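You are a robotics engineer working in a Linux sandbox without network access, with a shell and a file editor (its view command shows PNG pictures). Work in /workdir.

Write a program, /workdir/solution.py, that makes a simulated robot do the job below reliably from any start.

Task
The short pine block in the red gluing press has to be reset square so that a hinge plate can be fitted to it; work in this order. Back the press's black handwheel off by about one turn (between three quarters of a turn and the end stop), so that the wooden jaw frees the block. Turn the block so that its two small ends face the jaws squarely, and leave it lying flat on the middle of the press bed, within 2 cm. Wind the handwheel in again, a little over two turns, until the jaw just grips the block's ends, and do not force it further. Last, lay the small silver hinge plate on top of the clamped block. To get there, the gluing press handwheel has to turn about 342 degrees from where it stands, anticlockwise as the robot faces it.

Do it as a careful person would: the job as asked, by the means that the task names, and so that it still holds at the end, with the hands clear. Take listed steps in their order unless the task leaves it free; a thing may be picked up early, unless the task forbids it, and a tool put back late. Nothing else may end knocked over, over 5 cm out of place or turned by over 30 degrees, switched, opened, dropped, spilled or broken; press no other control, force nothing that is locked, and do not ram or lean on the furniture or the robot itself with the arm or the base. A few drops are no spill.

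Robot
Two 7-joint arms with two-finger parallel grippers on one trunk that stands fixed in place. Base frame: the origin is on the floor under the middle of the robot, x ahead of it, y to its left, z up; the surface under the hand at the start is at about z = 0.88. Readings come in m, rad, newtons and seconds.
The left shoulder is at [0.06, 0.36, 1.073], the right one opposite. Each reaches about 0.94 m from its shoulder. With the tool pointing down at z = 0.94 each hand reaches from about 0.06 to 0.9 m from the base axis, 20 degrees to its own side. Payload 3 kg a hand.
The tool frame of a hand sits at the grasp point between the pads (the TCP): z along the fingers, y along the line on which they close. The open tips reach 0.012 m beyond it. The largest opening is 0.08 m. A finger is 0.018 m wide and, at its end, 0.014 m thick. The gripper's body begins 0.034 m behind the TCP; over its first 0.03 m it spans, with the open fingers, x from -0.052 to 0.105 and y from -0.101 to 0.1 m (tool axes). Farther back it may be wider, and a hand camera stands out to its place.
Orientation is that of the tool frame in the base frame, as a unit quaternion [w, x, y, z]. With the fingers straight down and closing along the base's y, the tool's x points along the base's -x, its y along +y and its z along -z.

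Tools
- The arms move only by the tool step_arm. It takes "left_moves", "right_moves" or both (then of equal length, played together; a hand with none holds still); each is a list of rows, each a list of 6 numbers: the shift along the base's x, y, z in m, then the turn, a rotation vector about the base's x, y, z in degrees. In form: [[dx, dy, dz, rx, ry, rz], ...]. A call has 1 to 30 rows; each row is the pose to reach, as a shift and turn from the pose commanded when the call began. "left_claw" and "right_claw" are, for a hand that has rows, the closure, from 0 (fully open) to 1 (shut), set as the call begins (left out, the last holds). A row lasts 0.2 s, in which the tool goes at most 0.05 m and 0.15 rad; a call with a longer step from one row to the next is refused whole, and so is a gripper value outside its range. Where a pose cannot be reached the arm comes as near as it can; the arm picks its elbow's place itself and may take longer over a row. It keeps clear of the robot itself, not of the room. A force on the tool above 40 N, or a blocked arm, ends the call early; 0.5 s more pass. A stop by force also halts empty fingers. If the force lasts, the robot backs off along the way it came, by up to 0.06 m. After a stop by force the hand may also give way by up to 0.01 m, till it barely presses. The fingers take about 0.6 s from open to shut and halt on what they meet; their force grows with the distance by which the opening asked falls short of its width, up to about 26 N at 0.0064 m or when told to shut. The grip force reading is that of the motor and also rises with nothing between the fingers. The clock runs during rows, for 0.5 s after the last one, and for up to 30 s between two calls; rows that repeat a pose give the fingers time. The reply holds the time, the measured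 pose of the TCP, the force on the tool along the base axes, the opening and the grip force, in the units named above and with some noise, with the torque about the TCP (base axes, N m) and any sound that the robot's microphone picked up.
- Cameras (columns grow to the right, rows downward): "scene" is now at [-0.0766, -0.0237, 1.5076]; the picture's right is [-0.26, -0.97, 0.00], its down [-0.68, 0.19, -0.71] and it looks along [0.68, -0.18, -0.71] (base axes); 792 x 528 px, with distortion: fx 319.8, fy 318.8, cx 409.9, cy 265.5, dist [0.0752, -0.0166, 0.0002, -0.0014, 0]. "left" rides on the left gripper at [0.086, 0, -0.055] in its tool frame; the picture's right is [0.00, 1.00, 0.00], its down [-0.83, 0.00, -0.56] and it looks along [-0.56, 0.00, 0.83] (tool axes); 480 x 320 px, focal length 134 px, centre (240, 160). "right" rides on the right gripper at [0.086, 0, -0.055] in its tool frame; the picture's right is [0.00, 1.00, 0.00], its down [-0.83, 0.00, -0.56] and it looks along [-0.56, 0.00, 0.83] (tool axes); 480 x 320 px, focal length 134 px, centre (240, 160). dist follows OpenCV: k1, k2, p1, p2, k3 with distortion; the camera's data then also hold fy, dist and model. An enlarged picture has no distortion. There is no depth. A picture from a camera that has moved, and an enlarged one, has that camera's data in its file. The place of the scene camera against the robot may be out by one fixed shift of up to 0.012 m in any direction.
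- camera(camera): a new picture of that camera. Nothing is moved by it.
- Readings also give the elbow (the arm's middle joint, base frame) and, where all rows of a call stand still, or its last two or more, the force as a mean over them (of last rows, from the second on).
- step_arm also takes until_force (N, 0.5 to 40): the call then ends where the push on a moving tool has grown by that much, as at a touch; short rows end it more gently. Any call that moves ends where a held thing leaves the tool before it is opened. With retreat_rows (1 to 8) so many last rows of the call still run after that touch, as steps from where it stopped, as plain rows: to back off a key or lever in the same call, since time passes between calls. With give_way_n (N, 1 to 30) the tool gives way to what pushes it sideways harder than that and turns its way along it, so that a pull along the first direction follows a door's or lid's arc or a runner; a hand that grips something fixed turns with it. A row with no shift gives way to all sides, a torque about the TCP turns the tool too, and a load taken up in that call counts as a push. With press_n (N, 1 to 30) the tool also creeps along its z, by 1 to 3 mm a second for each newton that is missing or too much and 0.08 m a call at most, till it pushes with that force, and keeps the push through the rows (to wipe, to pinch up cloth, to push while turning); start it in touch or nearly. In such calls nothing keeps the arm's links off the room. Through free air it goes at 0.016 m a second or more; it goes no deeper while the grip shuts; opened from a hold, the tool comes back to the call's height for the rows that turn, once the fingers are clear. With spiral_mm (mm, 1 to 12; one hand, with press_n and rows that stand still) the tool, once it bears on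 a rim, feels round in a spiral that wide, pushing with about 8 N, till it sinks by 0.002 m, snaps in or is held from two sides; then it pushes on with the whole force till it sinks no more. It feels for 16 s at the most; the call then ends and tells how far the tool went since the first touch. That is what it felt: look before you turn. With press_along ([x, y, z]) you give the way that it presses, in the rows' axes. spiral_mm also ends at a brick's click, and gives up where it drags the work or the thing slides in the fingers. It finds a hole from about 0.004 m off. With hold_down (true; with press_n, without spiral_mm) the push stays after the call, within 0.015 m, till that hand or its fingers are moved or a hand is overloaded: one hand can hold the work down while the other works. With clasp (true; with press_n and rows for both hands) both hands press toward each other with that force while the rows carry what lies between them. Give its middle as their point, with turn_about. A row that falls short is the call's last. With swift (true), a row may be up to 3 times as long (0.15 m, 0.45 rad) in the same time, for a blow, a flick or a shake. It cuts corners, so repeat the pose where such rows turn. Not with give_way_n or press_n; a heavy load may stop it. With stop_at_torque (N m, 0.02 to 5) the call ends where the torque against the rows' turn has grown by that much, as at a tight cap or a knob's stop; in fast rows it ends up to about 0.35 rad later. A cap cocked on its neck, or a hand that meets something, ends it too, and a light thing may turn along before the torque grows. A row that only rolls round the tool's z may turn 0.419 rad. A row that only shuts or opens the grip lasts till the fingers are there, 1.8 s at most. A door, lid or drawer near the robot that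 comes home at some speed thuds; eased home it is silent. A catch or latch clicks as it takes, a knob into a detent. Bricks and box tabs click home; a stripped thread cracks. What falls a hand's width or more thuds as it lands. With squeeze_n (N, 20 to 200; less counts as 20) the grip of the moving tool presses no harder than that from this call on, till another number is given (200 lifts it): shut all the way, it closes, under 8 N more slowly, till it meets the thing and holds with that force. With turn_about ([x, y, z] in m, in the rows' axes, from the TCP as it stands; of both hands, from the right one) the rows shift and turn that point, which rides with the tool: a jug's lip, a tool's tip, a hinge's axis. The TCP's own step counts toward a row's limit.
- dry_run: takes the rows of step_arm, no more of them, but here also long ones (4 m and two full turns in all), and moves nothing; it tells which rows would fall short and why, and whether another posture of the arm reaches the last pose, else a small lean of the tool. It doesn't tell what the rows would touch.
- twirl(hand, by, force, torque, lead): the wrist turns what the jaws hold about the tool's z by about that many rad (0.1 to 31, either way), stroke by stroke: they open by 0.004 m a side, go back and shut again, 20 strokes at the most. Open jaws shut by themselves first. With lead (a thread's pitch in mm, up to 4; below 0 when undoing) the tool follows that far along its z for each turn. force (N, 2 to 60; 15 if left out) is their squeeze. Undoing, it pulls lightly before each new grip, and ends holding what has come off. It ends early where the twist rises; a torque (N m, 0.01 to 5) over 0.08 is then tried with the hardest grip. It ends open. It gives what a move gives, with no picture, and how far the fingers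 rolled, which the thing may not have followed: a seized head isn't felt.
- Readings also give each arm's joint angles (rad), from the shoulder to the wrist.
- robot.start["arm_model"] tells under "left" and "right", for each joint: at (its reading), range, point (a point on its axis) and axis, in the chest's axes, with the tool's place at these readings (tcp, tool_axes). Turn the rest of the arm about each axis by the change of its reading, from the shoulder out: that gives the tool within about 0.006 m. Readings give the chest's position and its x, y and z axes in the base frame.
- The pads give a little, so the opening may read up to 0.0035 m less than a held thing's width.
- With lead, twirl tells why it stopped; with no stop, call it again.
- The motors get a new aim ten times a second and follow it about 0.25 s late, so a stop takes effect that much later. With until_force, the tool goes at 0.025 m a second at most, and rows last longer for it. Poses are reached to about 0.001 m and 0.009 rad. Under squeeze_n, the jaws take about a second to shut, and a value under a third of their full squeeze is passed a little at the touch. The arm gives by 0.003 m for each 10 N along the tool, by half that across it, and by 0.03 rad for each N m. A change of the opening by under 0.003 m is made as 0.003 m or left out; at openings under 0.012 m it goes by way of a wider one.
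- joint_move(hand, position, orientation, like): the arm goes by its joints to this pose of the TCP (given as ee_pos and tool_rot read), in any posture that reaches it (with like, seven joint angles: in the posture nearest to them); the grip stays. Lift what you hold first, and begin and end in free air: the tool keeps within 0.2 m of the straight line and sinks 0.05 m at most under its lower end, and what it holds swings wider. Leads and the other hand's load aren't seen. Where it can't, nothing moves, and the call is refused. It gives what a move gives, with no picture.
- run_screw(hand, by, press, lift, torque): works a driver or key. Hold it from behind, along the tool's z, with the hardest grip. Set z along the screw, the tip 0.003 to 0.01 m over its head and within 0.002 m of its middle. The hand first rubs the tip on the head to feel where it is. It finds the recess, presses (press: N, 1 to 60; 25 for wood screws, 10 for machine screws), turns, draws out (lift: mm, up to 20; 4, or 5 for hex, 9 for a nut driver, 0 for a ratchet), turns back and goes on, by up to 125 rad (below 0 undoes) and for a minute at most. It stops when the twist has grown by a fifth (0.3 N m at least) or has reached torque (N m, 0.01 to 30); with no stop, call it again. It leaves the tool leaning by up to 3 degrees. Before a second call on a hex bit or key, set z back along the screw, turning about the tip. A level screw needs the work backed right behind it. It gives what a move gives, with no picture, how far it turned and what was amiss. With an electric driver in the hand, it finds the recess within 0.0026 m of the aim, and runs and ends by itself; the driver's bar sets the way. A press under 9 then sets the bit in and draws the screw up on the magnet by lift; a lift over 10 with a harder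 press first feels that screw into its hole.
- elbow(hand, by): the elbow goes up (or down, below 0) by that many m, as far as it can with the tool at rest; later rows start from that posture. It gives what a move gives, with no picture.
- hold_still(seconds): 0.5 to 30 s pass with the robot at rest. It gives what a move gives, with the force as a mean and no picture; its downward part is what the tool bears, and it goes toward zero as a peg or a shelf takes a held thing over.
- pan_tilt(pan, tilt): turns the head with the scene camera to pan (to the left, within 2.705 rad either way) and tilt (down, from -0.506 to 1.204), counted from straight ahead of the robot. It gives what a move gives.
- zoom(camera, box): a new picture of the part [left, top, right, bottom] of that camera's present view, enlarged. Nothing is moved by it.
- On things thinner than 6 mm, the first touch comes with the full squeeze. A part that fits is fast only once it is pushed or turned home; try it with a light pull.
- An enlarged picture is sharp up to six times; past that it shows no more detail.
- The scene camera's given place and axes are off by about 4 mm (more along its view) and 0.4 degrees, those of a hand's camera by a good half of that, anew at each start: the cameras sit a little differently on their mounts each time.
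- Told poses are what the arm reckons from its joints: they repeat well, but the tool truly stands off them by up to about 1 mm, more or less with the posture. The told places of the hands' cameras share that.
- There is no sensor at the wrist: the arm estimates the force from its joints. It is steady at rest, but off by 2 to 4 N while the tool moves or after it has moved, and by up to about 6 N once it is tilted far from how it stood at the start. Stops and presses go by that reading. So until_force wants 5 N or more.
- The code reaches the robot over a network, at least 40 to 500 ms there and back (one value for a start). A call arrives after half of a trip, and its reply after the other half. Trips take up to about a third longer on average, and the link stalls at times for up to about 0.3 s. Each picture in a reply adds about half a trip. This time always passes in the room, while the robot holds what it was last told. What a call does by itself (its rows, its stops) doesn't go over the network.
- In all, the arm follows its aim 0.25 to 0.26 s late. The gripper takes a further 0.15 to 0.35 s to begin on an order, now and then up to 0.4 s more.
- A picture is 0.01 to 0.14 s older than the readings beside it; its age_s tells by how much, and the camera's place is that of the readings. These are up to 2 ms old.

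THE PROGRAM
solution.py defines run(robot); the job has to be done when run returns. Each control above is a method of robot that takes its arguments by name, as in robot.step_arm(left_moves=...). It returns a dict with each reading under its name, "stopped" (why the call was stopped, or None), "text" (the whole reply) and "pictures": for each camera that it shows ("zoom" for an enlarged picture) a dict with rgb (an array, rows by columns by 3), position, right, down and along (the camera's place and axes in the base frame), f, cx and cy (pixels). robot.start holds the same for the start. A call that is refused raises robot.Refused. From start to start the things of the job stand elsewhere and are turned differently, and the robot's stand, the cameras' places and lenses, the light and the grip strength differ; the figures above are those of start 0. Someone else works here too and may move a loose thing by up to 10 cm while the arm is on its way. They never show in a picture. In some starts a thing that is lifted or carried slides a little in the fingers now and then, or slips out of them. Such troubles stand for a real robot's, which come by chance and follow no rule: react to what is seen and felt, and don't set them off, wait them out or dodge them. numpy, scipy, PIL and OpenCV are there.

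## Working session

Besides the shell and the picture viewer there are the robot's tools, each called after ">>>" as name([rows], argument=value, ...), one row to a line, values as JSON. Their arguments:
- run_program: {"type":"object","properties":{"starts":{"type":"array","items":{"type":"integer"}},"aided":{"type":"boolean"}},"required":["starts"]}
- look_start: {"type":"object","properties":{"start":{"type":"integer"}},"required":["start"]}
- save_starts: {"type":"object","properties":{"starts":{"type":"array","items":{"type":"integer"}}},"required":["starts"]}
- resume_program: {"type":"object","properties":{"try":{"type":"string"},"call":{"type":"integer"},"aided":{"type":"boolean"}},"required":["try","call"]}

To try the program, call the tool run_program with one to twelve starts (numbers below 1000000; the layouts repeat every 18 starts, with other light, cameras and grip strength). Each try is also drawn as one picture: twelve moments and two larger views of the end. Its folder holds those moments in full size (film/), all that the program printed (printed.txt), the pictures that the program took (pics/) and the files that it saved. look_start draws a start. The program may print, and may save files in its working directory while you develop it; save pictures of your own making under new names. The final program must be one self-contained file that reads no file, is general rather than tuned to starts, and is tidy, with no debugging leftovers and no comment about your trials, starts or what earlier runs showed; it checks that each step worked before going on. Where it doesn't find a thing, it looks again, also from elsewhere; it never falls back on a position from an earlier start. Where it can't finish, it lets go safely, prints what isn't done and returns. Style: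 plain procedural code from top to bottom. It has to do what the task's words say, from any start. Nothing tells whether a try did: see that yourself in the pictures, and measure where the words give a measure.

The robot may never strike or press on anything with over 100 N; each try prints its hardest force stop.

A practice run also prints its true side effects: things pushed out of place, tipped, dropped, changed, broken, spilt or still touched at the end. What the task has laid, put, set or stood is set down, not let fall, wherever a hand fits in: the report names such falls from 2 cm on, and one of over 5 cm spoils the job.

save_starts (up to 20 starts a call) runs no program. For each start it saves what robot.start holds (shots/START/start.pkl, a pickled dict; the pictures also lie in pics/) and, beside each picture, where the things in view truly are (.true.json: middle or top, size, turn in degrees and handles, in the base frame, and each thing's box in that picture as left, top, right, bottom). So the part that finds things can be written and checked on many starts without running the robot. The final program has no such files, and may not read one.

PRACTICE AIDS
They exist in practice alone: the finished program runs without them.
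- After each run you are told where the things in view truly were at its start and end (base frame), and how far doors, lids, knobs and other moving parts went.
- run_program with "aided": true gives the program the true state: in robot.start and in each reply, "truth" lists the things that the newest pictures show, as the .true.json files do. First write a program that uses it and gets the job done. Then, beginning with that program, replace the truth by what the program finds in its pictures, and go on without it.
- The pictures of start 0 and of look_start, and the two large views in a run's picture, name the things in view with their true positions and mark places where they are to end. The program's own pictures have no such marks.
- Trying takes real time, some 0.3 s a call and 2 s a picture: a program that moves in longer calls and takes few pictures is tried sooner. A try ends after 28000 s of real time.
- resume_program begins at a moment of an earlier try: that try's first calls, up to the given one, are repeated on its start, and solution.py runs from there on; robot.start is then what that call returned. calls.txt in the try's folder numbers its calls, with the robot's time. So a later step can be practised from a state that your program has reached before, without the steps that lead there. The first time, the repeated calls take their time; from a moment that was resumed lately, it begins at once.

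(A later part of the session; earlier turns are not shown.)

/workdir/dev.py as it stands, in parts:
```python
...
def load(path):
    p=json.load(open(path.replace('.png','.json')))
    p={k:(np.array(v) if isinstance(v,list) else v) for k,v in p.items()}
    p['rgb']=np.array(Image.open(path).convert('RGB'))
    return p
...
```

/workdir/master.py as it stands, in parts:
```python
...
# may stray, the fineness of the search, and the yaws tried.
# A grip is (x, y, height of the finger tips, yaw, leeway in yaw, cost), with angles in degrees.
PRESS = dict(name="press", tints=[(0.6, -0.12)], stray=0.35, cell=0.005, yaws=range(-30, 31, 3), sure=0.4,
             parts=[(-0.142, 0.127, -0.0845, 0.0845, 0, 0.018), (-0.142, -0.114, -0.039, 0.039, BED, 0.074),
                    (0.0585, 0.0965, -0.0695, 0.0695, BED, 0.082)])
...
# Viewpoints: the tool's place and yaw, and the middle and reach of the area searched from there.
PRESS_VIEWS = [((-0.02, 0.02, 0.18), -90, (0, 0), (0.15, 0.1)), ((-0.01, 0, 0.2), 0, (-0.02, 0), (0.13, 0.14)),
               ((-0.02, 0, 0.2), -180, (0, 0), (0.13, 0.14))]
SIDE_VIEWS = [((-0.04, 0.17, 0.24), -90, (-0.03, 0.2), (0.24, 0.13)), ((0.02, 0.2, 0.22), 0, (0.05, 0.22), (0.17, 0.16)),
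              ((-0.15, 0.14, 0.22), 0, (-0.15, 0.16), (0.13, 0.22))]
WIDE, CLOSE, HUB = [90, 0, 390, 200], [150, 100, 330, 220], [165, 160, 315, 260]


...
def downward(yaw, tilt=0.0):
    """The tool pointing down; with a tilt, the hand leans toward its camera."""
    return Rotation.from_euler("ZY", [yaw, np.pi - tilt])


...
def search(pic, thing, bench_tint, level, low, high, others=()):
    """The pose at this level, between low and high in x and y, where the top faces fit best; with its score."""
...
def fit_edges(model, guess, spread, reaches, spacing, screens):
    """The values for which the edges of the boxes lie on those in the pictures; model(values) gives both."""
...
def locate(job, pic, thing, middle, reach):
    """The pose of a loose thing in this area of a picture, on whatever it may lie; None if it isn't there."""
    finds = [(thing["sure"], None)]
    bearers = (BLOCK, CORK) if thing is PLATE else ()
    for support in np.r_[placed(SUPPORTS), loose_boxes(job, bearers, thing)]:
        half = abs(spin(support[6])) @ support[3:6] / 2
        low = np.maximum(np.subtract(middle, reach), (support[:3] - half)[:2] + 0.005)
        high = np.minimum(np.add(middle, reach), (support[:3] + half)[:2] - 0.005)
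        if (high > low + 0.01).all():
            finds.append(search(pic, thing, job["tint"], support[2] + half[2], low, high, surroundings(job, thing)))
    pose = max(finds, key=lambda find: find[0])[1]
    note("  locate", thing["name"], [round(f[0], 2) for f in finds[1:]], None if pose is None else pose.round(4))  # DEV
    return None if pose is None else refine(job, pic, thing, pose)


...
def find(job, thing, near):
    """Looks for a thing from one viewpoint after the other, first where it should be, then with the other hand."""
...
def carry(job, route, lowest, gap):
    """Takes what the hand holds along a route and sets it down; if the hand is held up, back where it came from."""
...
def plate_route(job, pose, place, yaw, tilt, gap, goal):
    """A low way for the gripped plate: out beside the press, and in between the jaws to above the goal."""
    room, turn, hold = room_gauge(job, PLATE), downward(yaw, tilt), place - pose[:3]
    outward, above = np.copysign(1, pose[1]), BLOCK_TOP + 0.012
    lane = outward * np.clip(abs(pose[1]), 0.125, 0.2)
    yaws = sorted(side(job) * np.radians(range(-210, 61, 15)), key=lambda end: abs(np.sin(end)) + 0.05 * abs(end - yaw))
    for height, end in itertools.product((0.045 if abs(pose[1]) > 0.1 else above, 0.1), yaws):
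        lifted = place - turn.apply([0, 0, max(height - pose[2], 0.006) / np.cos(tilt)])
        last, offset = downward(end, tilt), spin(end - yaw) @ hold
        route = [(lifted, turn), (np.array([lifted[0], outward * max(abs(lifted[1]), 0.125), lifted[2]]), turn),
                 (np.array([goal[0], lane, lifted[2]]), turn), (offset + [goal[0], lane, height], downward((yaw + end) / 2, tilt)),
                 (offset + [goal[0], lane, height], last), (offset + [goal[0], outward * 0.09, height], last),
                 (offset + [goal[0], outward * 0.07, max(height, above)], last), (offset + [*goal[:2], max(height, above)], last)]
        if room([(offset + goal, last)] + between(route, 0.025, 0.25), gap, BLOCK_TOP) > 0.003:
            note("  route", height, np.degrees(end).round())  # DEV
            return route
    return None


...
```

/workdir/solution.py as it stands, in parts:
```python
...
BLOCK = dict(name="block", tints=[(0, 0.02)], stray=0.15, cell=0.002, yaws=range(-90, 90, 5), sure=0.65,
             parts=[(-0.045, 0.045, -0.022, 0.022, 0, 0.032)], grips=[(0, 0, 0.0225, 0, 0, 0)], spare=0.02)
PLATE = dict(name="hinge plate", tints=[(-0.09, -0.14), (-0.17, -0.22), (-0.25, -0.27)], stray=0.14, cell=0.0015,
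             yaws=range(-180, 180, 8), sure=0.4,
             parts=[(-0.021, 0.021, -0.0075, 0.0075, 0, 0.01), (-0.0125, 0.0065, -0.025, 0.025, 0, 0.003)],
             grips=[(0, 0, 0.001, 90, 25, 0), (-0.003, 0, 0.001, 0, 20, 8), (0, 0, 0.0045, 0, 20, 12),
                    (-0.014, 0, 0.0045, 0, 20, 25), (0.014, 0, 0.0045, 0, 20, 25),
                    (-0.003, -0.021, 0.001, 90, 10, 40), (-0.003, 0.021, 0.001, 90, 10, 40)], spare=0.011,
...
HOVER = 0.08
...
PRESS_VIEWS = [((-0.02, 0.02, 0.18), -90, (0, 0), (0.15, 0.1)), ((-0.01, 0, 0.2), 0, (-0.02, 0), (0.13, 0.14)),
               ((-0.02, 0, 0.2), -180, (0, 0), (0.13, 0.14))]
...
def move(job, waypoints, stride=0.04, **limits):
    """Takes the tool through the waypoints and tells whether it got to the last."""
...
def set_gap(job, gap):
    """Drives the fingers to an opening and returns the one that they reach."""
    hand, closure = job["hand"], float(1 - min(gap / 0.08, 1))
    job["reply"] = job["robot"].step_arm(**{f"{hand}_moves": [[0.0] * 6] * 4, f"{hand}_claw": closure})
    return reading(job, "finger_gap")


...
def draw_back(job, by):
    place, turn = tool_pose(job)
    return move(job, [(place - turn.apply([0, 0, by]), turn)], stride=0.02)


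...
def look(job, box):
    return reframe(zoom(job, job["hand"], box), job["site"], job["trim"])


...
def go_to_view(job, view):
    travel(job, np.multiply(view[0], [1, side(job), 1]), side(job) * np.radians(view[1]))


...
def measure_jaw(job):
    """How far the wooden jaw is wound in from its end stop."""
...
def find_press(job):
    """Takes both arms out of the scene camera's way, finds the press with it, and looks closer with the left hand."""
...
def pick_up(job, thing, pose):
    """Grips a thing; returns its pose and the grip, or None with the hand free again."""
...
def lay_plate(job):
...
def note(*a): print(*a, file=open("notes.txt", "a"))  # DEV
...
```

View /workdir/runs/024_start36/film.png

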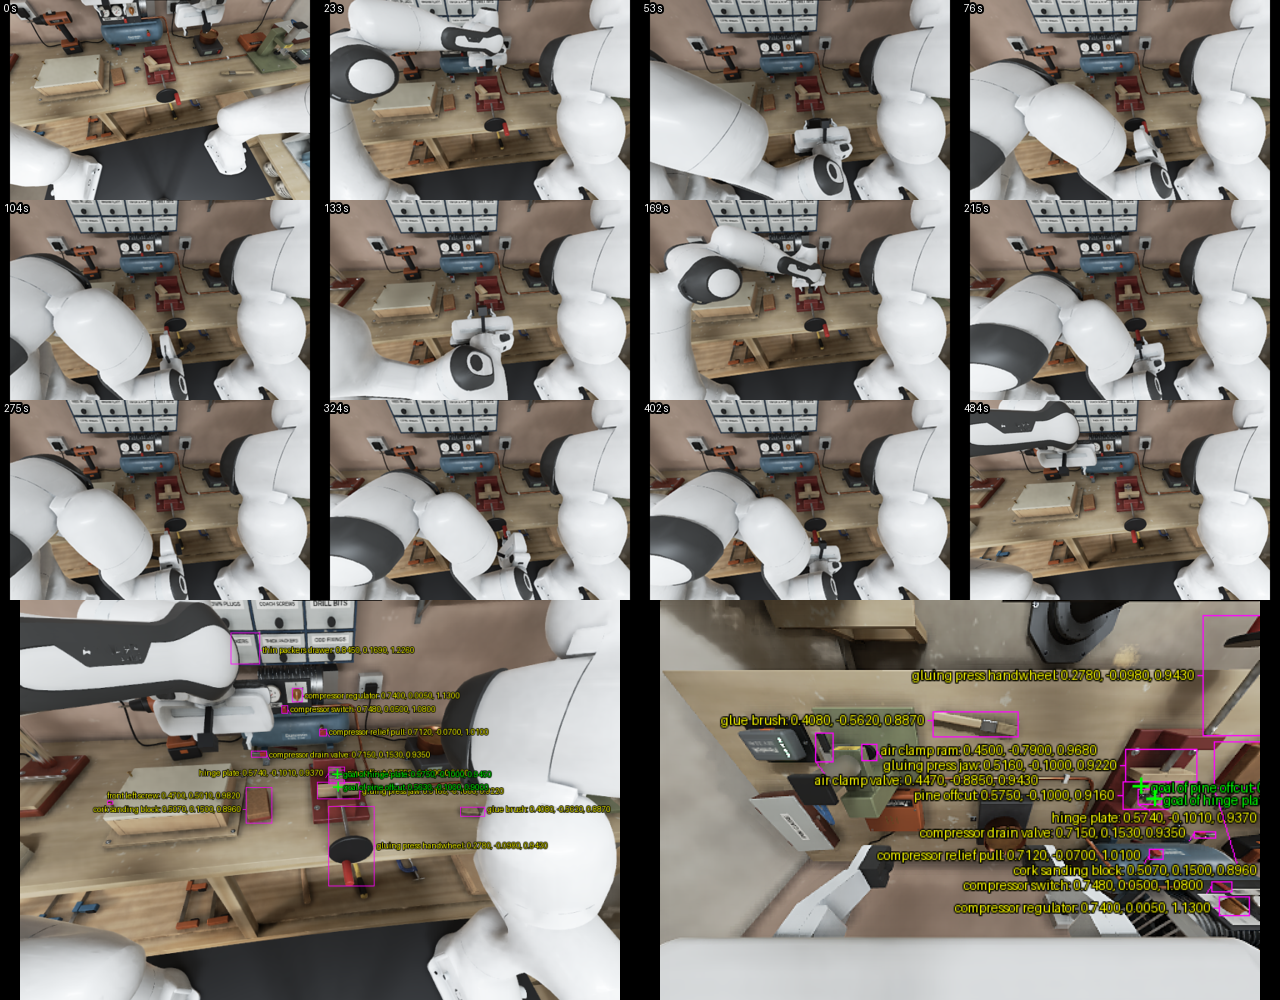

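```bash
cd /workdir && awk 'length > 120 && !/# DEV/ {print FNR": "$0}' master.py; grep -v '# DEV' master.py > v/tidy.py; python - <<'E'
import ast,re
src=open('/workdir/v/tidy.py').read()
t=ast.parse(src)
names=[n.name for n in t.body if isinstance(n,ast.FunctionDef)]+[x.id for n in t.body if isinstance(n,ast.Assign) for tt in n.targets for x in ast.walk(tt) if isinstance(x,ast.Name)]
for n in names:
    c=len(re.findall(r'\b'+n+r'\b',src))
    if c<2: print('unused',n)
# unused locals
for f in ast.walk(t):
    if isinstance(f,ast.FunctionDef):
        st={x.id for x in ast.walk(f) if isinstance(x,ast.Name) and isinstance(x.ctx,ast.Store)}|{a.arg for a in f.args.args}
        ld={x.id for x in ast.walk(f) if isinstance(x,ast.Name) and isinstance(x.ctx,ast.Load)}
        if st-ld-{'_'}: print(f.name,st-ld-{'_'})
E
python -m pyflakes v/tidy.py 2>&1 | head
```

```text
48:              touches=[(0, 0, 0.01), (-0.017, 0, 0.01), (0.017, 0, 0.01), (-0.003, -0.021, 0.003), (-0.003, 0.021, 0.003)])
85: SIDE_VIEWS = [((-0.04, 0.17, 0.24), -90, (-0.03, 0.2), (0.24, 0.13)), ((0.02, 0.2, 0.22), 0, (0.05, 0.22), (0.17, 0.16)),
197:         poses += [(start + shift * k, Rotation.from_rotvec(twist * k) * facing) for k in np.linspace(0, 1, count + 1)[1:]]
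208:         job["reply"] = job["robot"].step_arm(**{f"{job['hand']}_moves": np.array(rows + rows[-1:] * 2).tolist()}, **limits)
229:             job["reply"] = job["robot"].joint_move(hand=job["hand"], position=place.tolist(), orientation=orientation, like=like)
479:     score, pose = max((search(pic, PRESS, job["tint"], 0, (-0.04, -0.04), (0.04, 0.04)) for pic in pics), key=lambda find: find[0])
487:     values = fit_edges(model, np.r_[site[[0, 1, 3]], np.zeros(6)], np.array([0.02, 0.02, 0.1] + [0.002] * 3 + [0.004] * 3),
684:     for yaw, tilt in itertools.product(np.radians(range(0, 360, 10)), np.radians([-60, -55, -50, -40, -20, 0, 10, 20, 30, 35])):
816:             carry(job, [(np.r_[place[:2], height], downward(yaw, tilt)), (np.array([0, 0, height]), square)], rest - 0.001, gap)
847:                  (np.array([goal[0], lane, lifted[2]]), turn), (offset + [goal[0], lane, height], downward((yaw + end) / 2, tilt)),
849:                  (offset + [goal[0], outward * 0.07, max(height, above)], last), (offset + [*goal[:2], max(height, above)], last)]
947:     steps = ["back the handwheel off", "set the block square", "wind the handwheel in", "lay the hinge plate on the block"]
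unused run
search {'score'}
python3.13: No module named pyflakes
```

```bash
cd /workdir && python - <<'E'
s=open('master.py').read()
def rep(a,b):
    global s
    assert s.count(a)==1,(s.count(a),a)
    s=s.replace(a,b)
rep('''             touches=[(0, 0, 0.01), (-0.017, 0, 0.01), (0.017, 0, 0.01), (-0.003, -0.021, 0.003), (-0.003, 0.021, 0.003)])''',
'''             touches=[(0, 0, 0.01), (-0.017, 0, 0.01), (0.017, 0, 0.01),
                      (-0.003, -0.021, 0.003), (-0.003, 0.021, 0.003)])''')
rep('''# A grip is (x, y, height of the finger tips, yaw, leeway in yaw, cost), with angles in degrees.
''','''# A score over "sure" counts as found. A grip is (x, y, height of the finger tips, yaw, leeway in yaw, cost), with
# angles in degrees; the fingers open by "spare" more than the width there. A touch is a place to press on.
''')
rep('''PRESS_VIEWS = [((-0.02, 0.02, 0.18), -90, (0, 0), (0.15, 0.1)), ((-0.01, 0, 0.2), 0, (-0.02, 0), (0.13, 0.14)),
''','''PRESS_VIEWS = [((-0.02, 0.02, 0.18), -90, (0, 0), (0.15, 0.1)),
               ((-0.01, 0, 0.2), 0, (-0.02, 0), (0.13, 0.14)),
''')
rep('''SIDE_VIEWS = [((-0.04, 0.17, 0.24), -90, (-0.03, 0.2), (0.24, 0.13)), ((0.02, 0.2, 0.22), 0, (0.05, 0.22), (0.17, 0.16)),
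''','''SIDE_VIEWS = [((-0.04, 0.17, 0.24), -90, (-0.03, 0.2), (0.24, 0.13)),
              ((0.02, 0.2, 0.22), 0, (0.05, 0.22), (0.17, 0.16)),
''')
rep('''WIDE, CLOSE, HUB = [90, 0, 390, 200], [150, 100, 330, 220], [165, 160, 315, 260]
''','''
# Parts of a hand camera's picture to enlarge.
WIDE, CLOSE, HUB = [90, 0, 390, 200], [150, 100, 330, 220], [165, 160, 315, 260]
''')
rep('''        poses += [(start + shift * k, Rotation.from_rotvec(twist * k) * facing) for k in np.linspace(0, 1, count + 1)[1:]]
''','''        for share in np.linspace(0, 1, count + 1)[1:]:
            poses.append((start + shift * share, Rotation.from_rotvec(twist * share) * facing))
''')
rep('''        job["reply"] = job["robot"].step_arm(**{f"{job['hand']}_moves": np.array(rows + rows[-1:] * 2).tolist()}, **limits)
''','''        rows = np.array(rows + rows[-1:] * 2).tolist()
        job["reply"] = job["robot"].step_arm(**{f"{job['hand']}_moves": rows}, **limits)
''')
rep('''            job["reply"] = job["robot"].joint_move(hand=job["hand"], position=place.tolist(), orientation=orientation, like=like)
''','''            job["reply"] = job["robot"].joint_move(hand=job["hand"], position=place.tolist(),
                                                   orientation=orientation, like=like)
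''')
rep('''    score, pose = max((search(pic, PRESS, job["tint"], 0, (-0.04, -0.04), (0.04, 0.04)) for pic in pics), key=lambda find: find[0])
''','''    finds = [search(pic, PRESS, job["tint"], 0, (-0.04, -0.04), (0.04, 0.04)) for pic in pics]
    score, pose = max(finds, key=lambda found: found[0])
''')
rep('''    pose = max(finds, key=lambda find: find[0])[1]
''','''    pose = max(finds, key=lambda found: found[0])[1]
''')
rep('''    values = fit_edges(model, np.r_[site[[0, 1, 3]], np.zeros(6)], np.array([0.02, 0.02, 0.1] + [0.002] * 3 + [0.004] * 3),
                       (0.012, 0.009, 0.006, 0.004, 0.003, 0.002, 0.0015, 0.0015), 0.005, np.zeros((0, 7)))
''','''    guess, spread = np.r_[site[[0, 1, 3]], np.zeros(6)], np.array([0.02, 0.02, 0.1] + [0.002] * 3 + [0.004] * 3)
    reaches = (0.012, 0.009, 0.006, 0.004, 0.003, 0.002, 0.0015, 0.0015)
    values = fit_edges(model, guess, spread, reaches, 0.005, np.zeros((0, 7)))
''')
rep('''    for yaw, tilt in itertools.product(np.radians(range(0, 360, 10)), np.radians([-60, -55, -50, -40, -20, 0, 10, 20, 30, 35])):
''','''    tilts = np.radians([-60, -55, -50, -40, -20, 0, 10, 20, 30, 35])
    for yaw, tilt in itertools.product(np.radians(range(0, 360, 10)), tilts):
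''')
rep('''            carry(job, [(np.r_[place[:2], height], downward(yaw, tilt)), (np.array([0, 0, height]), square)], rest - 0.001, gap)
''','''            route = [(np.r_[place[:2], height], downward(yaw, tilt)), (np.array([0, 0, height]), square)]
            carry(job, route, rest - 0.001, gap)
''')
rep('''        route = [(lifted, turn), (np.array([lifted[0], outward * max(abs(lifted[1]), 0.125), lifted[2]]), turn),
                 (np.array([goal[0], lane, lifted[2]]), turn), (offset + [goal[0], lane, height], downward((yaw + end) / 2, tilt)),
                 (offset + [goal[0], lane, height], last), (offset + [goal[0], outward * 0.09, height], last),
                 (offset + [goal[0], outward * 0.07, max(height, above)], last), (offset + [*goal[:2], max(height, above)], last)]
''','''        route = [(lifted, turn),
                 (np.array([lifted[0], outward * max(abs(lifted[1]), 0.125), lifted[2]]), turn),
                 (np.array([goal[0], lane, lifted[2]]), turn),
                 (offset + [goal[0], lane, height], downward((yaw + end) / 2, tilt)),
                 (offset + [goal[0], lane, height], last),
                 (offset + [goal[0], outward * 0.09, height], last),
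                 (offset + [goal[0], outward * 0.07, max(height, above)], last),
                 (offset + [*goal[:2], max(height, above)], last)]
''')
rep('''    steps = ["back the handwheel off", "set the block square", "wind the handwheel in", "lay the hinge plate on the block"]
''','''    steps = ["back the handwheel off", "set the block square", "wind the handwheel in", "lay the hinge plate on top"]
''')
open('master.py','w').write(s)
E
awk 'length > 120 && !/# DEV/ {print FNR": "$0}' master.py; python -m py_compile master.py; cat exp.sh; grep -n "lay_plate" runs/024_start36/log.txt | cut -c1-150 | head -30; sed -n 200,212p runs/024_start36/calls.txt | cut -c1-120
```

```text
#!/bin/bash
# usage: exp.sh  (body of run() on stdin) -> solution.py = master.py with other run(); restore with cp master.py solution.py
python - "$(cat)" <<'P'
import sys,textwrap
s=open('/workdir/master.py').read()
s=s[:s.index('    steps = [')]+textwrap.indent(sys.argv[1],'    ')+'\n'
open('/workdir/solution.py','w').write(s)
P
209:209 zoom zoom<look<find<lay_plate  | l None F None gap None None q None  
211:211 step_arm set_gap<close_in<pick_up<lay_plate [0.0, 0.0, 0.0, 0.0, 0.0, 0.0] | l [0.5585, 0.0374, 0.9725] F [0.6, 0.8, -1.8] gap 0.0605 0.0 q [0
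212:212 step_arm move<close_in<pick_up<lay_plate [-0.0004, -0.0, 0.0005, 0.0217, 0.1605, 0.0207] | l [0.5584, 0.0376, 0.973] F [0.3, 0.4, -1.9] gap 0.
214:214 step_arm move<close_in<pick_up<lay_plate [0.0005, -0.0016, -0.04, 0.026, -0.4125, -0.0487] | l [0.5582, 0.0358, 0.933] F [1.3, 0.7, -0.3] gap 
216:216 step_arm move<feel_to<pick_up<lay_plate [0.0007, -0.0003, -0.04, 0.0217, 0.1607, -0.0487] | l [0.5592, 0.0356, 0.8931] F [-0.2, 0.1, -2.4] gap
217:217 step_arm set_gap<pick_up<lay_plate<run [0.0, 0.0, 0.0, 0.0, 0.0, 0.0] | l [0.5592, 0.0356, 0.8931] F [-0.1, 0.2, -2.2] gap 0.0487 40.9 q [0.33
218:218 step_arm move<carry<lay_plate<run [0.0, -0.0, 0.045, 0.0217, 0.1607, -0.0487] | l [0.559, 0.0356, 0.9384] F [-1.5, 0.7, -1.7] gap 0.0487 40.9 
219:219 step_arm move<carry<lay_plate<run [0.0162, -0.1374, 0.0187, -0.0004, -0.2462, -74.7434] | l [0.5752, -0.1024, 0.9566] F [-1.0, 1.5, 1.1] gap 0
221:221 step_arm set_gap<set_down<carry<lay_plate [0.0, 0.0, 0.0, 0.0, 0.0, 0.0] | l [0.5755, -0.1021, 0.9445] F [0.3, -0.5, 0.2] gap 0.0608 0.1 q [0.
224:224 zoom zoom<look<find<lay_plate  | l None F None gap None None q None  
200 420.8 s step_arm
201 422.2 s step_arm
202 423.8 s step_arm
203 426.9 s joint_move
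204 431.7 s step_arm
205 432.0 s zoom
206 434.6 s step_arm
207 435.0 s zoom
208 439.0 s step_arm
209 439.3 s zoom
210 445.0 s step_arm
211 446.9 s step_arm
212 448.4 s step_arm
```

```bash
cd /workdir && python - <<'E'
import json,glob
f=glob.glob('shots/0/pics/*scene*.true.json')[0]
d=json.load(open(f)); 
d=d if isinstance(d,list) else d.get('things',d)
print([x for x in d if 'hinge plate'==x.get('name')] if isinstance(d,list) else list(d)[:5])
E
cat > v/drop_body.txt <<'E'
find_press(job)
measure_jaw(job)
find(job, BLOCK, (0, 0))
def truth(tag):
    r = job["robot"].camera(camera=job["hand"])
    note("TRUTH", tag, [{k: v for k, v in t.items() if k not in ("box",)} for t in r.get("truth", []) if t.get("name") == "hinge plate"])
near = np.array([0, 0.2])
for y, z in DROPS:
    job["failed yaws"] = []
    held = None
    for _ in range(3):
        pose = find(job, PLATE, near)
        held = pick_up(job, PLATE, pose)
        if held: break
    pose, place, yaw, tilt, gap = held
    turn = downward(yaw, tilt); hold = place - pose[:3]
    up = np.r_[place[:2], 0.07 + hold[2]]
    move(job, [(up, turn), (hold + [0.012, y, 0.07], turn), (hold + [0.012, y, z], turn)], stride=0.02)
    set_gap(job, gap)
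    draw_back(job, HOVER)
    go_to_view(job, PRESS_VIEWS[0])
    cv2.imwrite(f"drop_{y}.png", look(job, WIDE)["rgb"][..., ::-1])
    note("=== DROP", y, z)
    truth("dropped")
    try:
        lay_plate(job)
        truth("laid")
    except RuntimeError as e:
        note("FAILED", e)
        break
    near = np.array([0, 0])
E
sed 's/DROPS/[(0.095, 0.045), (0.085, 0.045), (0.075, 0.058), (0.05, 0.064), (0.035, 0.064), (0.025, 0.064), (0.015, 0.064)]/' v/drop_body.txt | ./exp.sh; tail -5 solution.py
```

```text
[{'name': 'hinge plate', 'centre': [0.56, 0.034, 0.885], 'size': [0.042, 0.05, 0.01], 'yaw': -105.0, 'tilt': 0, 'foot_top_z': [0.88, 0.89], 'box': [322, 263, 338, 277]}]
            truth("laid")
        except RuntimeError as e:
            note("FAILED", e)
            break
        near = np.array([0, 0])
```

>>> resume_program(try="024_start36", call=206, aided=true)

```text
start 36: the program ran to its end; ended at 1210 s after 325 calls; force stops 0; side effects: none; picture: runs/025_start36/film.png
truly, at the start (base frame, m): gluing press handwheel middle [0.278, -0.107, 0.952], turned to 432.0 degrees (shut 0.0, open 1080.0); pine offcut middle [0.568, -0.055, 0.916], turned 26.0 degrees; gluing press bed top [0.563, -0.1, 0.9], turned -90.0 degrees; hinge plate middle [0.56, 0.034, 0.885], turned -105.0 degrees; compressor regulator middle [0.74, 0.005, 1.13], turned to -0.0 degrees (shut 0.0, open 180.0); compressor switch middle [0.748, 0.05, 1.08], turned to -7.0 degrees (shut -7.0, open 7.0); compressor relief pull middle [0.712, -0.07, 1.01], slid to -0.0 (shut 0.0, open 0.008); gluing press jaw middle [0.503, -0.1, 0.922], slid to 0.012 (shut 0.0, open 0.03); compressor drain valve middle [0.715, 0.153, 0.935], turned to -0.0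 degrees (shut 0.0, open 90.0); front right screw middle [0.47, 0.239, 0.982], turned to 0.0 degrees (shut 0.0, open 1800.0); cork sanding block middle [0.507, 0.15, 0.896], turned 8.0 degrees; glue pot switch middle [0.596, -0.518, 0.906], turned to -7.0 degrees (shut -7.0, open 7.0); carpenter pencil middle [0.83, 0.099, 0.884], turned 70.0 degrees; glue brush middle [0.408, -0.562, 0.887], turned 80.0 degrees; drill driver direction switch middle [0.811, 0.427, 1.116], turned to 7.0 degrees (shut -7.0, open 7.0); drill driver middle [0.813, 0.415, 1.022], turned 100.0 degrees
truly, at the end (base frame, m): gluing press handwheel middle [0.278, -0.098, 0.943], turned to 913.2 degrees (shut 0.0, open 1080.0); pine offcut middle [0.575, -0.1, 0.916], turned 0.0 degrees; gluing press bed top [0.563, -0.1, 0.9], turned -90.0 degrees; hinge plate middle [0.584, 0.007, 0.885], turned -133.0 degrees; compressor relief pull middle [0.712, -0.07, 1.01], slid to -0.0 (shut 0.0, open 0.008); compressor drain valve middle [0.715, 0.153, 0.935], turned to -0.0 degrees (shut 0.0, open 90.0); cork sanding block middle [0.507, 0.15, 0.896], turned 8.0 degrees; gluing press jaw middle [0.516, -0.1, 0.922], slid to 0.0254 (shut 0.0, open 0.03); compressor switch middle [0.748, 0.05, 1.08], turned to -7.0 degrees (shut -7.0, open 7.0); compressor regulator middle [0.74, 0.005, 1.13], turned to -0.0 degrees (shut 0.0, open 180.0); carpenter pencil middle [0.83, 0.099, 0.884], turned 70.0 degrees; compressor fan middle [0.825, -0.096, 1.12], turned to 0.0 degrees (shut 0.0, open 360.0); air clamp ram middle [0.45, -0.79, 0.968], slid to -0.0 (shut 0.0, open 0.045); thick packers drawer middle [0.845, 0.033, 1.226], slid to -0.0 (shut 0.0, open 0.13); glue brush middle [0.408, -0.562, 0.887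], turned 80.0 degrees; thin packers drawer middle [0.845, 0.169, 1.226], slid to 0.0 (shut 0.0, open 0.13)
truly, parts that move: gluing press handwheel turns from 0 (shut) to 1080 (open) degrees: 432 at the start, 87 to 913.2 on the way, 913.2 at the end; compressor regulator turns from 0 (shut) to 180 (open) degrees: -0 at the start, -0 to -0 on the way, -0 at the end; compressor switch turns from -7 (shut) to 7 (open) degrees: -7 at the start, -7 to -7 on the way, -7 at the end; compressor relief pull slides from 0 (shut) to 8 (open) mm: -0 at the start, -0 to -0 on the way, -0 at the end; gluing press jaw slides from 0 (shut) to 30 (open) mm: 12 at the start, 2.4 to 25.4 on the way, 25.4 at the end; compressor drain valve turns from 0 (shut) to 90 (open) degrees: -0 at the start, -0 to -0 on the way, -0 at the end; front right screw turns from 0 (shut) to 1800 (open) degrees: 0 at the start, 0 to 0 on the way, 0 at the end; glue pot switch turns from -7 (shut) to 7 (open) degrees: -7 at the start, -7 to -7 on the way, -7 at the end
```

```bash
cd /workdir && grep -v cork runs/025_start36/notes.txt | cut -c1-220; ls runs/025_start36; grep -E "STOP|REFUSED" runs/025_start36/log.txt | cut -c1-100 | head -20
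```

```text
scene 0.6 [ 0.587 -0.095  0.     0.   ]
site [ 0.5604 -0.1012  0.88   -0.0029] [ 0.0004 -0.0011  0.001   0.0091  0.0008  0.0075] 0.53
  jaw 0.89 [ 0.0255 -0.0005  0.     -0.0072]
  locate block [0.38, 0.74] [0.012  0.0015 0.02   0.    ]
  locate hinge plate [0.71, 0.03] [-0.0035  0.1365  0.     -1.885 ]
  grip (10, array([-0.0026,  0.1385,  0.013 ]), array([-104.,    0.]), 0.061)
  locate hinge plate [0.77] [-0.0038  0.1351  0.     -1.885 ]
  locate hinge plate [0.71] [-0.0034  0.1337  0.     -1.885 ]
  holds 0.0487 [-0.0001 -0.0003  0.0003]
=== DROP 0.095 0.045
TRUTH dropped [{'name': 'hinge plate', 'centre': [0.577, 0.001, 0.896], 'size': [0.042, 0.05, 0.01], 'yaw': -90.0, 'tilt': 33, 'foot_top_z': [0.88, 0.911]}]
  locate hinge plate [0.65, 0.03] [0.0145 0.1035 0.     1.6057]
  grip (14, array([0.0149, 0.102 , 0.0165]), array([-89.,   0.]), 0.026)
  hidden look 0.86 0.57
  hidden look 0.86 0.54
  missed 0.0257 [0.     0.0006 0.014 ]
  grip (44, array([0.0149, 0.102 , 0.0165]), array([-89.,   0.]), 0.026)
  locate hinge plate [0.24, 0.04, 0.02] None
  locate hinge plate [0.45, 0.12, 0.03] [0.013  0.111  0.     1.6057]
  grip (40, array([0.0136, 0.1089, 0.013 ]), array([-87.,   0.]), 0.061)
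  locate hinge plate [0.63] [0.0144 0.1039 0.     1.6057]
  grip (44, array([0.0146, 0.101 , 0.0165]), array([-90.,   0.]), 0.026)
  hidden look 0.83 0.66
  hidden look 0.83 0.61
  missed 0.0257 [-0.0002 -0.0004  0.0137]
  grip (70, array([0.0136, 0.1089, 0.013 ]), array([-87.,   0.]), 0.061)
  locate hinge plate [0.28, 0.04, 0.02] None
  locate hinge plate [0.49, 0.12, 0.03] [0.013  0.1125 0.     1.6057]
  grip (70, array([0.0137, 0.1107, 0.013 ]), array([-88.,   0.]), 0.061)
  locate hinge plate [0.65] [0.0146 0.1027 0.     1.6057]
  grip (70, array([0.0145, 0.0992, 0.013 ]), array([-90.,   0.]), 0.061)
  hidden look 0.86 0.68
  hidden look 0.86 0.64
  holds 0.049 [-0.0001  0.0002  0.0002]
  route 0.045 -180.0
  carried True None 0.049 [ 0.009 -0.     0.077]
  set down 0.0009 0.049 [0.1, 0.1, 2.1]
  locate hinge plate [0.03, 0.06, 0.71] [ 0.0112  0.0011  0.052  -3.1416]
TRUTH laid [{'name': 'hinge plate', 'centre': [0.575, -0.101, 0.937], 'size': [0.042, 0.05, 0.01], 'yaw': 180.0, 'tilt': 0, 'foot_top_z': [0.932, 0.942]}]
  locate hinge plate [0.02, 0.06, 0.7] [ 0.0112  0.0011  0.052  -3.1416]
  grip (8, array([ 0.0146, -0.0004,  0.065 ]), array([0., 0.]), 0.061)
  locate hinge plate [0.0, 0.0, 0.76] [ 0.0111 -0.0004  0.052  -3.1416]
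  locate hinge plate [0.0, 0.0, 0.57] [ 0.0107 -0.0004  0.052  -3.1416]
  holds 0.0487 [ 0.0003 -0.0008  0.0007]
=== DROP 0.085 0.045
TRUTH dropped [{'name': 'hinge plate', 'centre': [0.574, -0.016, 0.905], 'size': [0.042, 0.05, 0.01], 'yaw': 180.0, 'tilt': 0, 'foot_top_z': [0.9, 0.91]}]
  locate hinge plate [0.18, 0.03] None
  locate hinge plate [0.2, 0.32, 0.02] None
  locate hinge plate [0.28, 0.48, 0.02] [ 0.013   0.0795  0.02   -1.6057]
  grip (22, array([0.0144, 0.0798, 0.0344]), array([-179.,  -10.]), 0.053)
  locate hinge plate [0.27, 0.42] [ 0.0154  0.0793  0.02   -1.6057]
  locate hinge plate [0.31, 0.48] [0.0094 0.0788 0.02   2.5831]
  grip (22, array([0.0096, 0.0784, 0.0365]), array([-210.,    0.]), 0.026)
  locate hinge plate [0.28, 0.43] [0.0121 0.0794 0.02   2.8623]
  grip (21, array([0.0126, 0.0812, 0.0365]), array([-193.,    0.]), 0.026)
  locate hinge plate [0.29, 0.45] [0.0091 0.0777 0.02   2.4435]
  grip (27, array([0.0084, 0.0783, 0.0379]), array([-37.,  10.]), 0.026)
  locate hinge plate [0.21, 0.23] None
  hidden look 1.0 0.21
  locate hinge plate [0.18, 0.09] None
  hidden look 1.0 0.08
  grip (22, array([0.0144, 0.0798, 0.0344]), array([-179.,  -10.]), 0.053)
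  locate hinge plate [0.26, 0.5, 0.02] [ 0.013   0.0795  0.02   -1.6057]
  grip (24, array([0.0154, 0.0795, 0.0344]), array([-179.,  -10.]), 0.053)
  locate hinge plate [0.27, 0.42] [0.0089 0.0775 0.02   2.4435]
  grip (37, array([0.0082, 0.0773, 0.0365]), array([-214.,    0.]), 0.028)
  locate hinge plate [0.28, 0.44] [0.0122 0.0798 0.02   2.8623]
  grip (21, array([0.0126, 0.0816, 0.0365]), array([-192.,    0.]), 0.026)
  locate hinge plate [0.3, 0.44] [0.0091 0.0781 0.02   2.5831]
  grip (22, array([0.0086, 0.0778, 0.0365]), array([-212.,    0.]), 0.026)
  locate hinge plate [0.28, 0.42] [0.0096 0.0773 0.02   2.4435]
  grip (24, array([0.0154, 0.0795, 0.0344]), array([-179.,  -10.]), 0.053)
  locate hinge plate [0.26, 0.51, 0.02] [ 0.013   0.0795  0.02   -1.6057]
  grip (13, array([0.0135, 0.0812, 0.0344]), array([-184.,  -10.]), 0.053)
  locate hinge plate [0.27, 0.42] [ 0.0145  0.0792  0.02   -1.4661]
  grip (13, array([0.0137, 0.0816, 0.0344]), array([-177.,  -10.]), 0.053)
  locate hinge plate [0.25, 0.43] [ 0.0147  0.0796  0.02   -1.4661]
  locate hinge plate [0.31, 0.46] [0.0097 0.0798 0.02   2.5831]
  grip (52, array([0.0096, 0.0788, 0.0365]), array([-210.,    0.]), 0.026)
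  locate hinge plate [0.28, 0.44] [0.0121 0.0798 0.02   2.8623]
  grip (21, array([0.0126, 0.0813, 0.0365]), array([-193.,    0.]), 0.026)
  locate hinge plate [0.28, 0.45] [0.0091 0.0778 0.02   2.4435]
  grip (20, array([0.0135, 0.0812, 0.0354]), array([-4., 20.]), 0.053)
  locate hinge plate [0.27, 0.5, 0.02] [ 0.013   0.0795  0.02   -1.6057]
  grip (29, array([0.0152, 0.0796, 0.0354]), array([ 0., 20.]), 0.053)
  locate hinge plate [0.31, 0.34] None
  hidden look 1.0 0.31
  locate hinge plate [0.32, 0.27] None
  hidden look 1.0 0.23
  holds 0.0332 [-0.001   0.0002 -0.0002]
  route 0.064 0.0
  carried False stopped in row 10 (left hand): the held thing left the tool; the commanded pose is now the measured one 0.0 [0.011 0.06  0.079]
  locate hinge plate [0.37, 0.08, 0.02] None
  locate hinge plate [0.2, 0.06, 0.02] None
  locate hinge plate [0.5, 0.12, 0.03] [ 0.004  0.111  0.    -3.002]
  grip (2, array([0.0039, 0.1118, 0.013 ]), array([-88.,   0.]), 0.053)
  locate hinge plate [0.47] [ 0.0094  0.1038  0.     -0.6283]
  grip (92, array([0.0185, 0.1225, 0.0154]), array([-114.,   20.]), 0.052)
  hidden look 0.93 0.42
  hidden look 0.93 0.42
  missed 0.0 [-0.0002  0.0001  0.0003]
  grip (2, array([0.0039, 0.1118, 0.013 ]), array([-88.,   0.]), 0.053)
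  locate hinge plate [0.27, 0.07, 0.02] None
  locate hinge plate [0.53, 0.12, 0.03] [-0.0155  0.1125  0.      0.2094]
  grip (1, array([-0.0154,  0.112 ,  0.013 ]), array([-78.,   0.]), 0.053)
  locate hinge plate [0.47] [-0.0099  0.104   0.     -0.6283]
  grip (132, array([-0.0006,  0.1222,  0.0159]), array([-114.,   30.]), 0.052)
  hidden look 0.93 0.42
  hidden look 0.93 0.37
  holds 0.0189 [ 0.0001 -0.0006 -0.0007]
  set down 0.0 0.0189 [-0.5, 1.2, -0.3]
  locate hinge plate [0.3, 0.09, 0.02] None
  locate hinge plate [0.53, 0.13, 0.03] [-0.017   0.108   0.      2.4435]
  grip (86, array([-0.0273,  0.1167,  0.0165]), array([-59.,   0.]), 0.036)
  hidden look 0.94 0.36
  hidden look 0.94 0.32
  missed 0.0 [-0.0015 -0.0001 -0.0026]
  grip (102, array([-0.0273,  0.1167,  0.0189]), array([-39.,  20.]), 0.026)
  locate hinge plate [0.51, 0.05, 0.02] [ 0.02    0.111   0.     -2.3038]
  grip (159, array([0.022 , 0.1119, 0.0144]), array([-69.,  10.]), 0.055)
  locate hinge plate [0.36] None
  hidden look 1.0 0.31
  locate hinge plate [0.21] None
  hidden look 1.0 0.13
  grip (161, array([0.0317, 0.122 , 0.0179]), array([-114.,   10.]), 0.036)
  locate hinge plate [0.51, 0.05, 0.02] [ 0.02    0.1095  0.     -2.3038]
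  grip (174, array([0.0322, 0.1216, 0.0179]), array([-115.,   10.]), 0.036)
  locate hinge plate [0.74] [0.0204 0.1081 0.     0.7679]
  hidden look 0.94 0.69
  missed 0.036 [0.0005 0.0006 0.0052]
  grip (184, array([0.0224, 0.1116, 0.0144]), array([-70.,  10.]), 0.055)
  locate hinge plate [0.51, 0.05, 0.02] [ 0.0215  0.111   0.     -2.3038]
  grip (190, array([0.0323, 0.1219, 0.0179]), array([-114.,   10.]), 0.036)
  locate hinge plate [0.73] [0.0191 0.1068 0.     0.7679]
  grip (197, array([0.03  , 0.1168, 0.0189]), array([-112.,   20.]), 0.036)
  hidden look 0.94 0.67
  hidden look 0.94 0.49
  missed 0.036 [0.001  0.0012 0.0045]
  grip (193, array([0.0226, 0.1118, 0.0144]), array([-69.,  10.]), 0.055)
  locate hinge plate [0.51, 0.06, 0.02] [ 0.02    0.1095  0.     -2.3038]
  grip (226, array([0.0318, 0.121 , 0.0179]), array([-113.,   10.]), 0.036)
  locate hinge plate [0.76] [0.0201 0.1073 0.     0.7679]
  hidden look 0.94 0.68
  missed 0.036 [0.0004 0.0003 0.0049]
  grip (256, array([0.0318, 0.121 , 0.0179]), array([-113.,   10.]), 0.036)
  locate hinge plate [0.5, 0.06, 0.02] [ 0.0215  0.1095  0.     -2.3038]
  grip (256, array([0.0324, 0.1212, 0.0179]), array([-114.,   10.]), 0.036)
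  locate hinge plate [0.73] [0.0207 0.1076 0.     0.7679]
  grip (257, array([0.03  , 0.1169, 0.0189]), array([-111.,   20.]), 0.036)
  hidden look 0.94 0.67
  hidden look 0.94 0.49
  missed 0.036 [0.0001 0.0012 0.0043]
  grip (286, array([0.0324, 0.1212, 0.0179]), array([-114.,   10.]), 0.036)
FAILED the hinge plate doesn't lie on the block
calls.txt
drop_0.085.png
drop_0.095.png
film
film.png
log.txt
notes.txt
pics
printed.txt
solution.py
44 step_arm move<feel_to<pick_up<lay_plate [-0.0004, -0.0001, -0.0397, -0.162, -0.0015, -0.1784] | l
45 step_arm move<feel_to<pick_up<lay_plate [0.0002, -0.0007, -0.0141, 0.3239, 0.0029, 0.1455] | l [0
64 step_arm move<feel_to<pick_up<lay_plate [-0.0005, -0.0002, -0.0397, -0.2431, 0.081, -0.1294] | l 
65 step_arm move<feel_to<pick_up<lay_plate [0.0003, 0.0003, -0.0139, 0.3241, 0.1622, -0.1294] | l [0
197 step_arm move<carry<lay_plate<run [0.0119, -0.0793, -0.0005, -0.0198, 0.0359, -0.0532] | l [0.57
276 step_arm move<feel_to<pick_up<lay_plate [-0.0025, -0.0065, -0.0388, 0.1223, 0.2921, 0.3559] | l 
277 step_arm move<feel_to<pick_up<lay_plate [-0.0004, -0.0006, -0.0052, 0.1608, 0.1575, -0.1463] | l
293 step_arm move<feel_to<pick_up<lay_plate [-0.0053, -0.0134, -0.0377, -0.0901, -0.0285, 0.1052] | 
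294 step_arm move<feel_to<pick_up<lay_plate [-0.0008, -0.001, -0.0046, -0.0901, -0.0285, 0.1052] | l
305 step_arm move<feel_to<pick_up<lay_plate [-0.0027, -0.0062, -0.0392, 0.0988, 0.3326, -0.0218] | l
306 step_arm move<feel_to<pick_up<lay_plate [-0.0003, -0.0002, -0.0049, 0.0033, 0.2702, -0.0134] | l
322 step_arm move<feel_to<pick_up<lay_plate [-0.0047, -0.0132, -0.0371, 0.2107, -0.0813, -0.1888] | 
323 step_arm move<feel_to<pick_up<lay_plate [-0.0001, -0.0014, -0.0043, 0.2107, -0.0813, -0.1888] | 
```

```bash
cd /workdir && ls runs/025_start36/pics | wc -l; ls runs/025_start36/pics | grep png | tail -40 | tr '\n' ' '; python - <<'E'
from PIL import Image
import glob
fs=['runs/025_start36/drop_0.095.png','runs/025_start36/drop_0.085.png']+sorted(glob.glob('runs/025_start36/pics/*zoom*.png'))[-4:]
W=Image.new('RGB',(1500,670))
for i,f in enumerate(fs):
    im=Image.open(f).convert('RGB'); print(f,im.size); W.paste(im.resize((500,333)),((i%3)*500,(i//3)*335))
W.save('v/m.png')
E
```

```text
176
424_zoom.png 429_zoom.png 432_zoom.png 437_zoom.png 442_zoom.png 445_zoom.png 449_zoom.png 451_zoom.png 460_zoom.png 462_zoom.png 465_zoom.png 470_zoom.png 475_zoom.png 477_zoom.png 483_zoom.png 486_zoom.png 491_zoom.png 496_zoom.png 498_zoom.png 505_zoom.png 508_zoom.png 513_zoom.png 515_zoom.png 522_zoom.png 526_zoom.png 528_zoom.png 531_zoom.png 536_zoom.png 538_zoom.png 544_zoom.png 548_zoom.png 553_zoom.png 555_zoom.png 562_zoom.png 566_zoom.png 568_zoom.png 574_zoom.png 578_zoom.png 583_zoom.png 585_zoom.png runs/025_start36/drop_0.095.png (480, 320)
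runs/025_start36/drop_0.085.png (480, 320)
runs/025_start36/pics/574_zoom.png (480, 320)
runs/025_start36/pics/578_zoom.png (480, 320)
runs/025_start36/pics/583_zoom.png (480, 320)
runs/025_start36/pics/585_zoom.png (480, 320)
```

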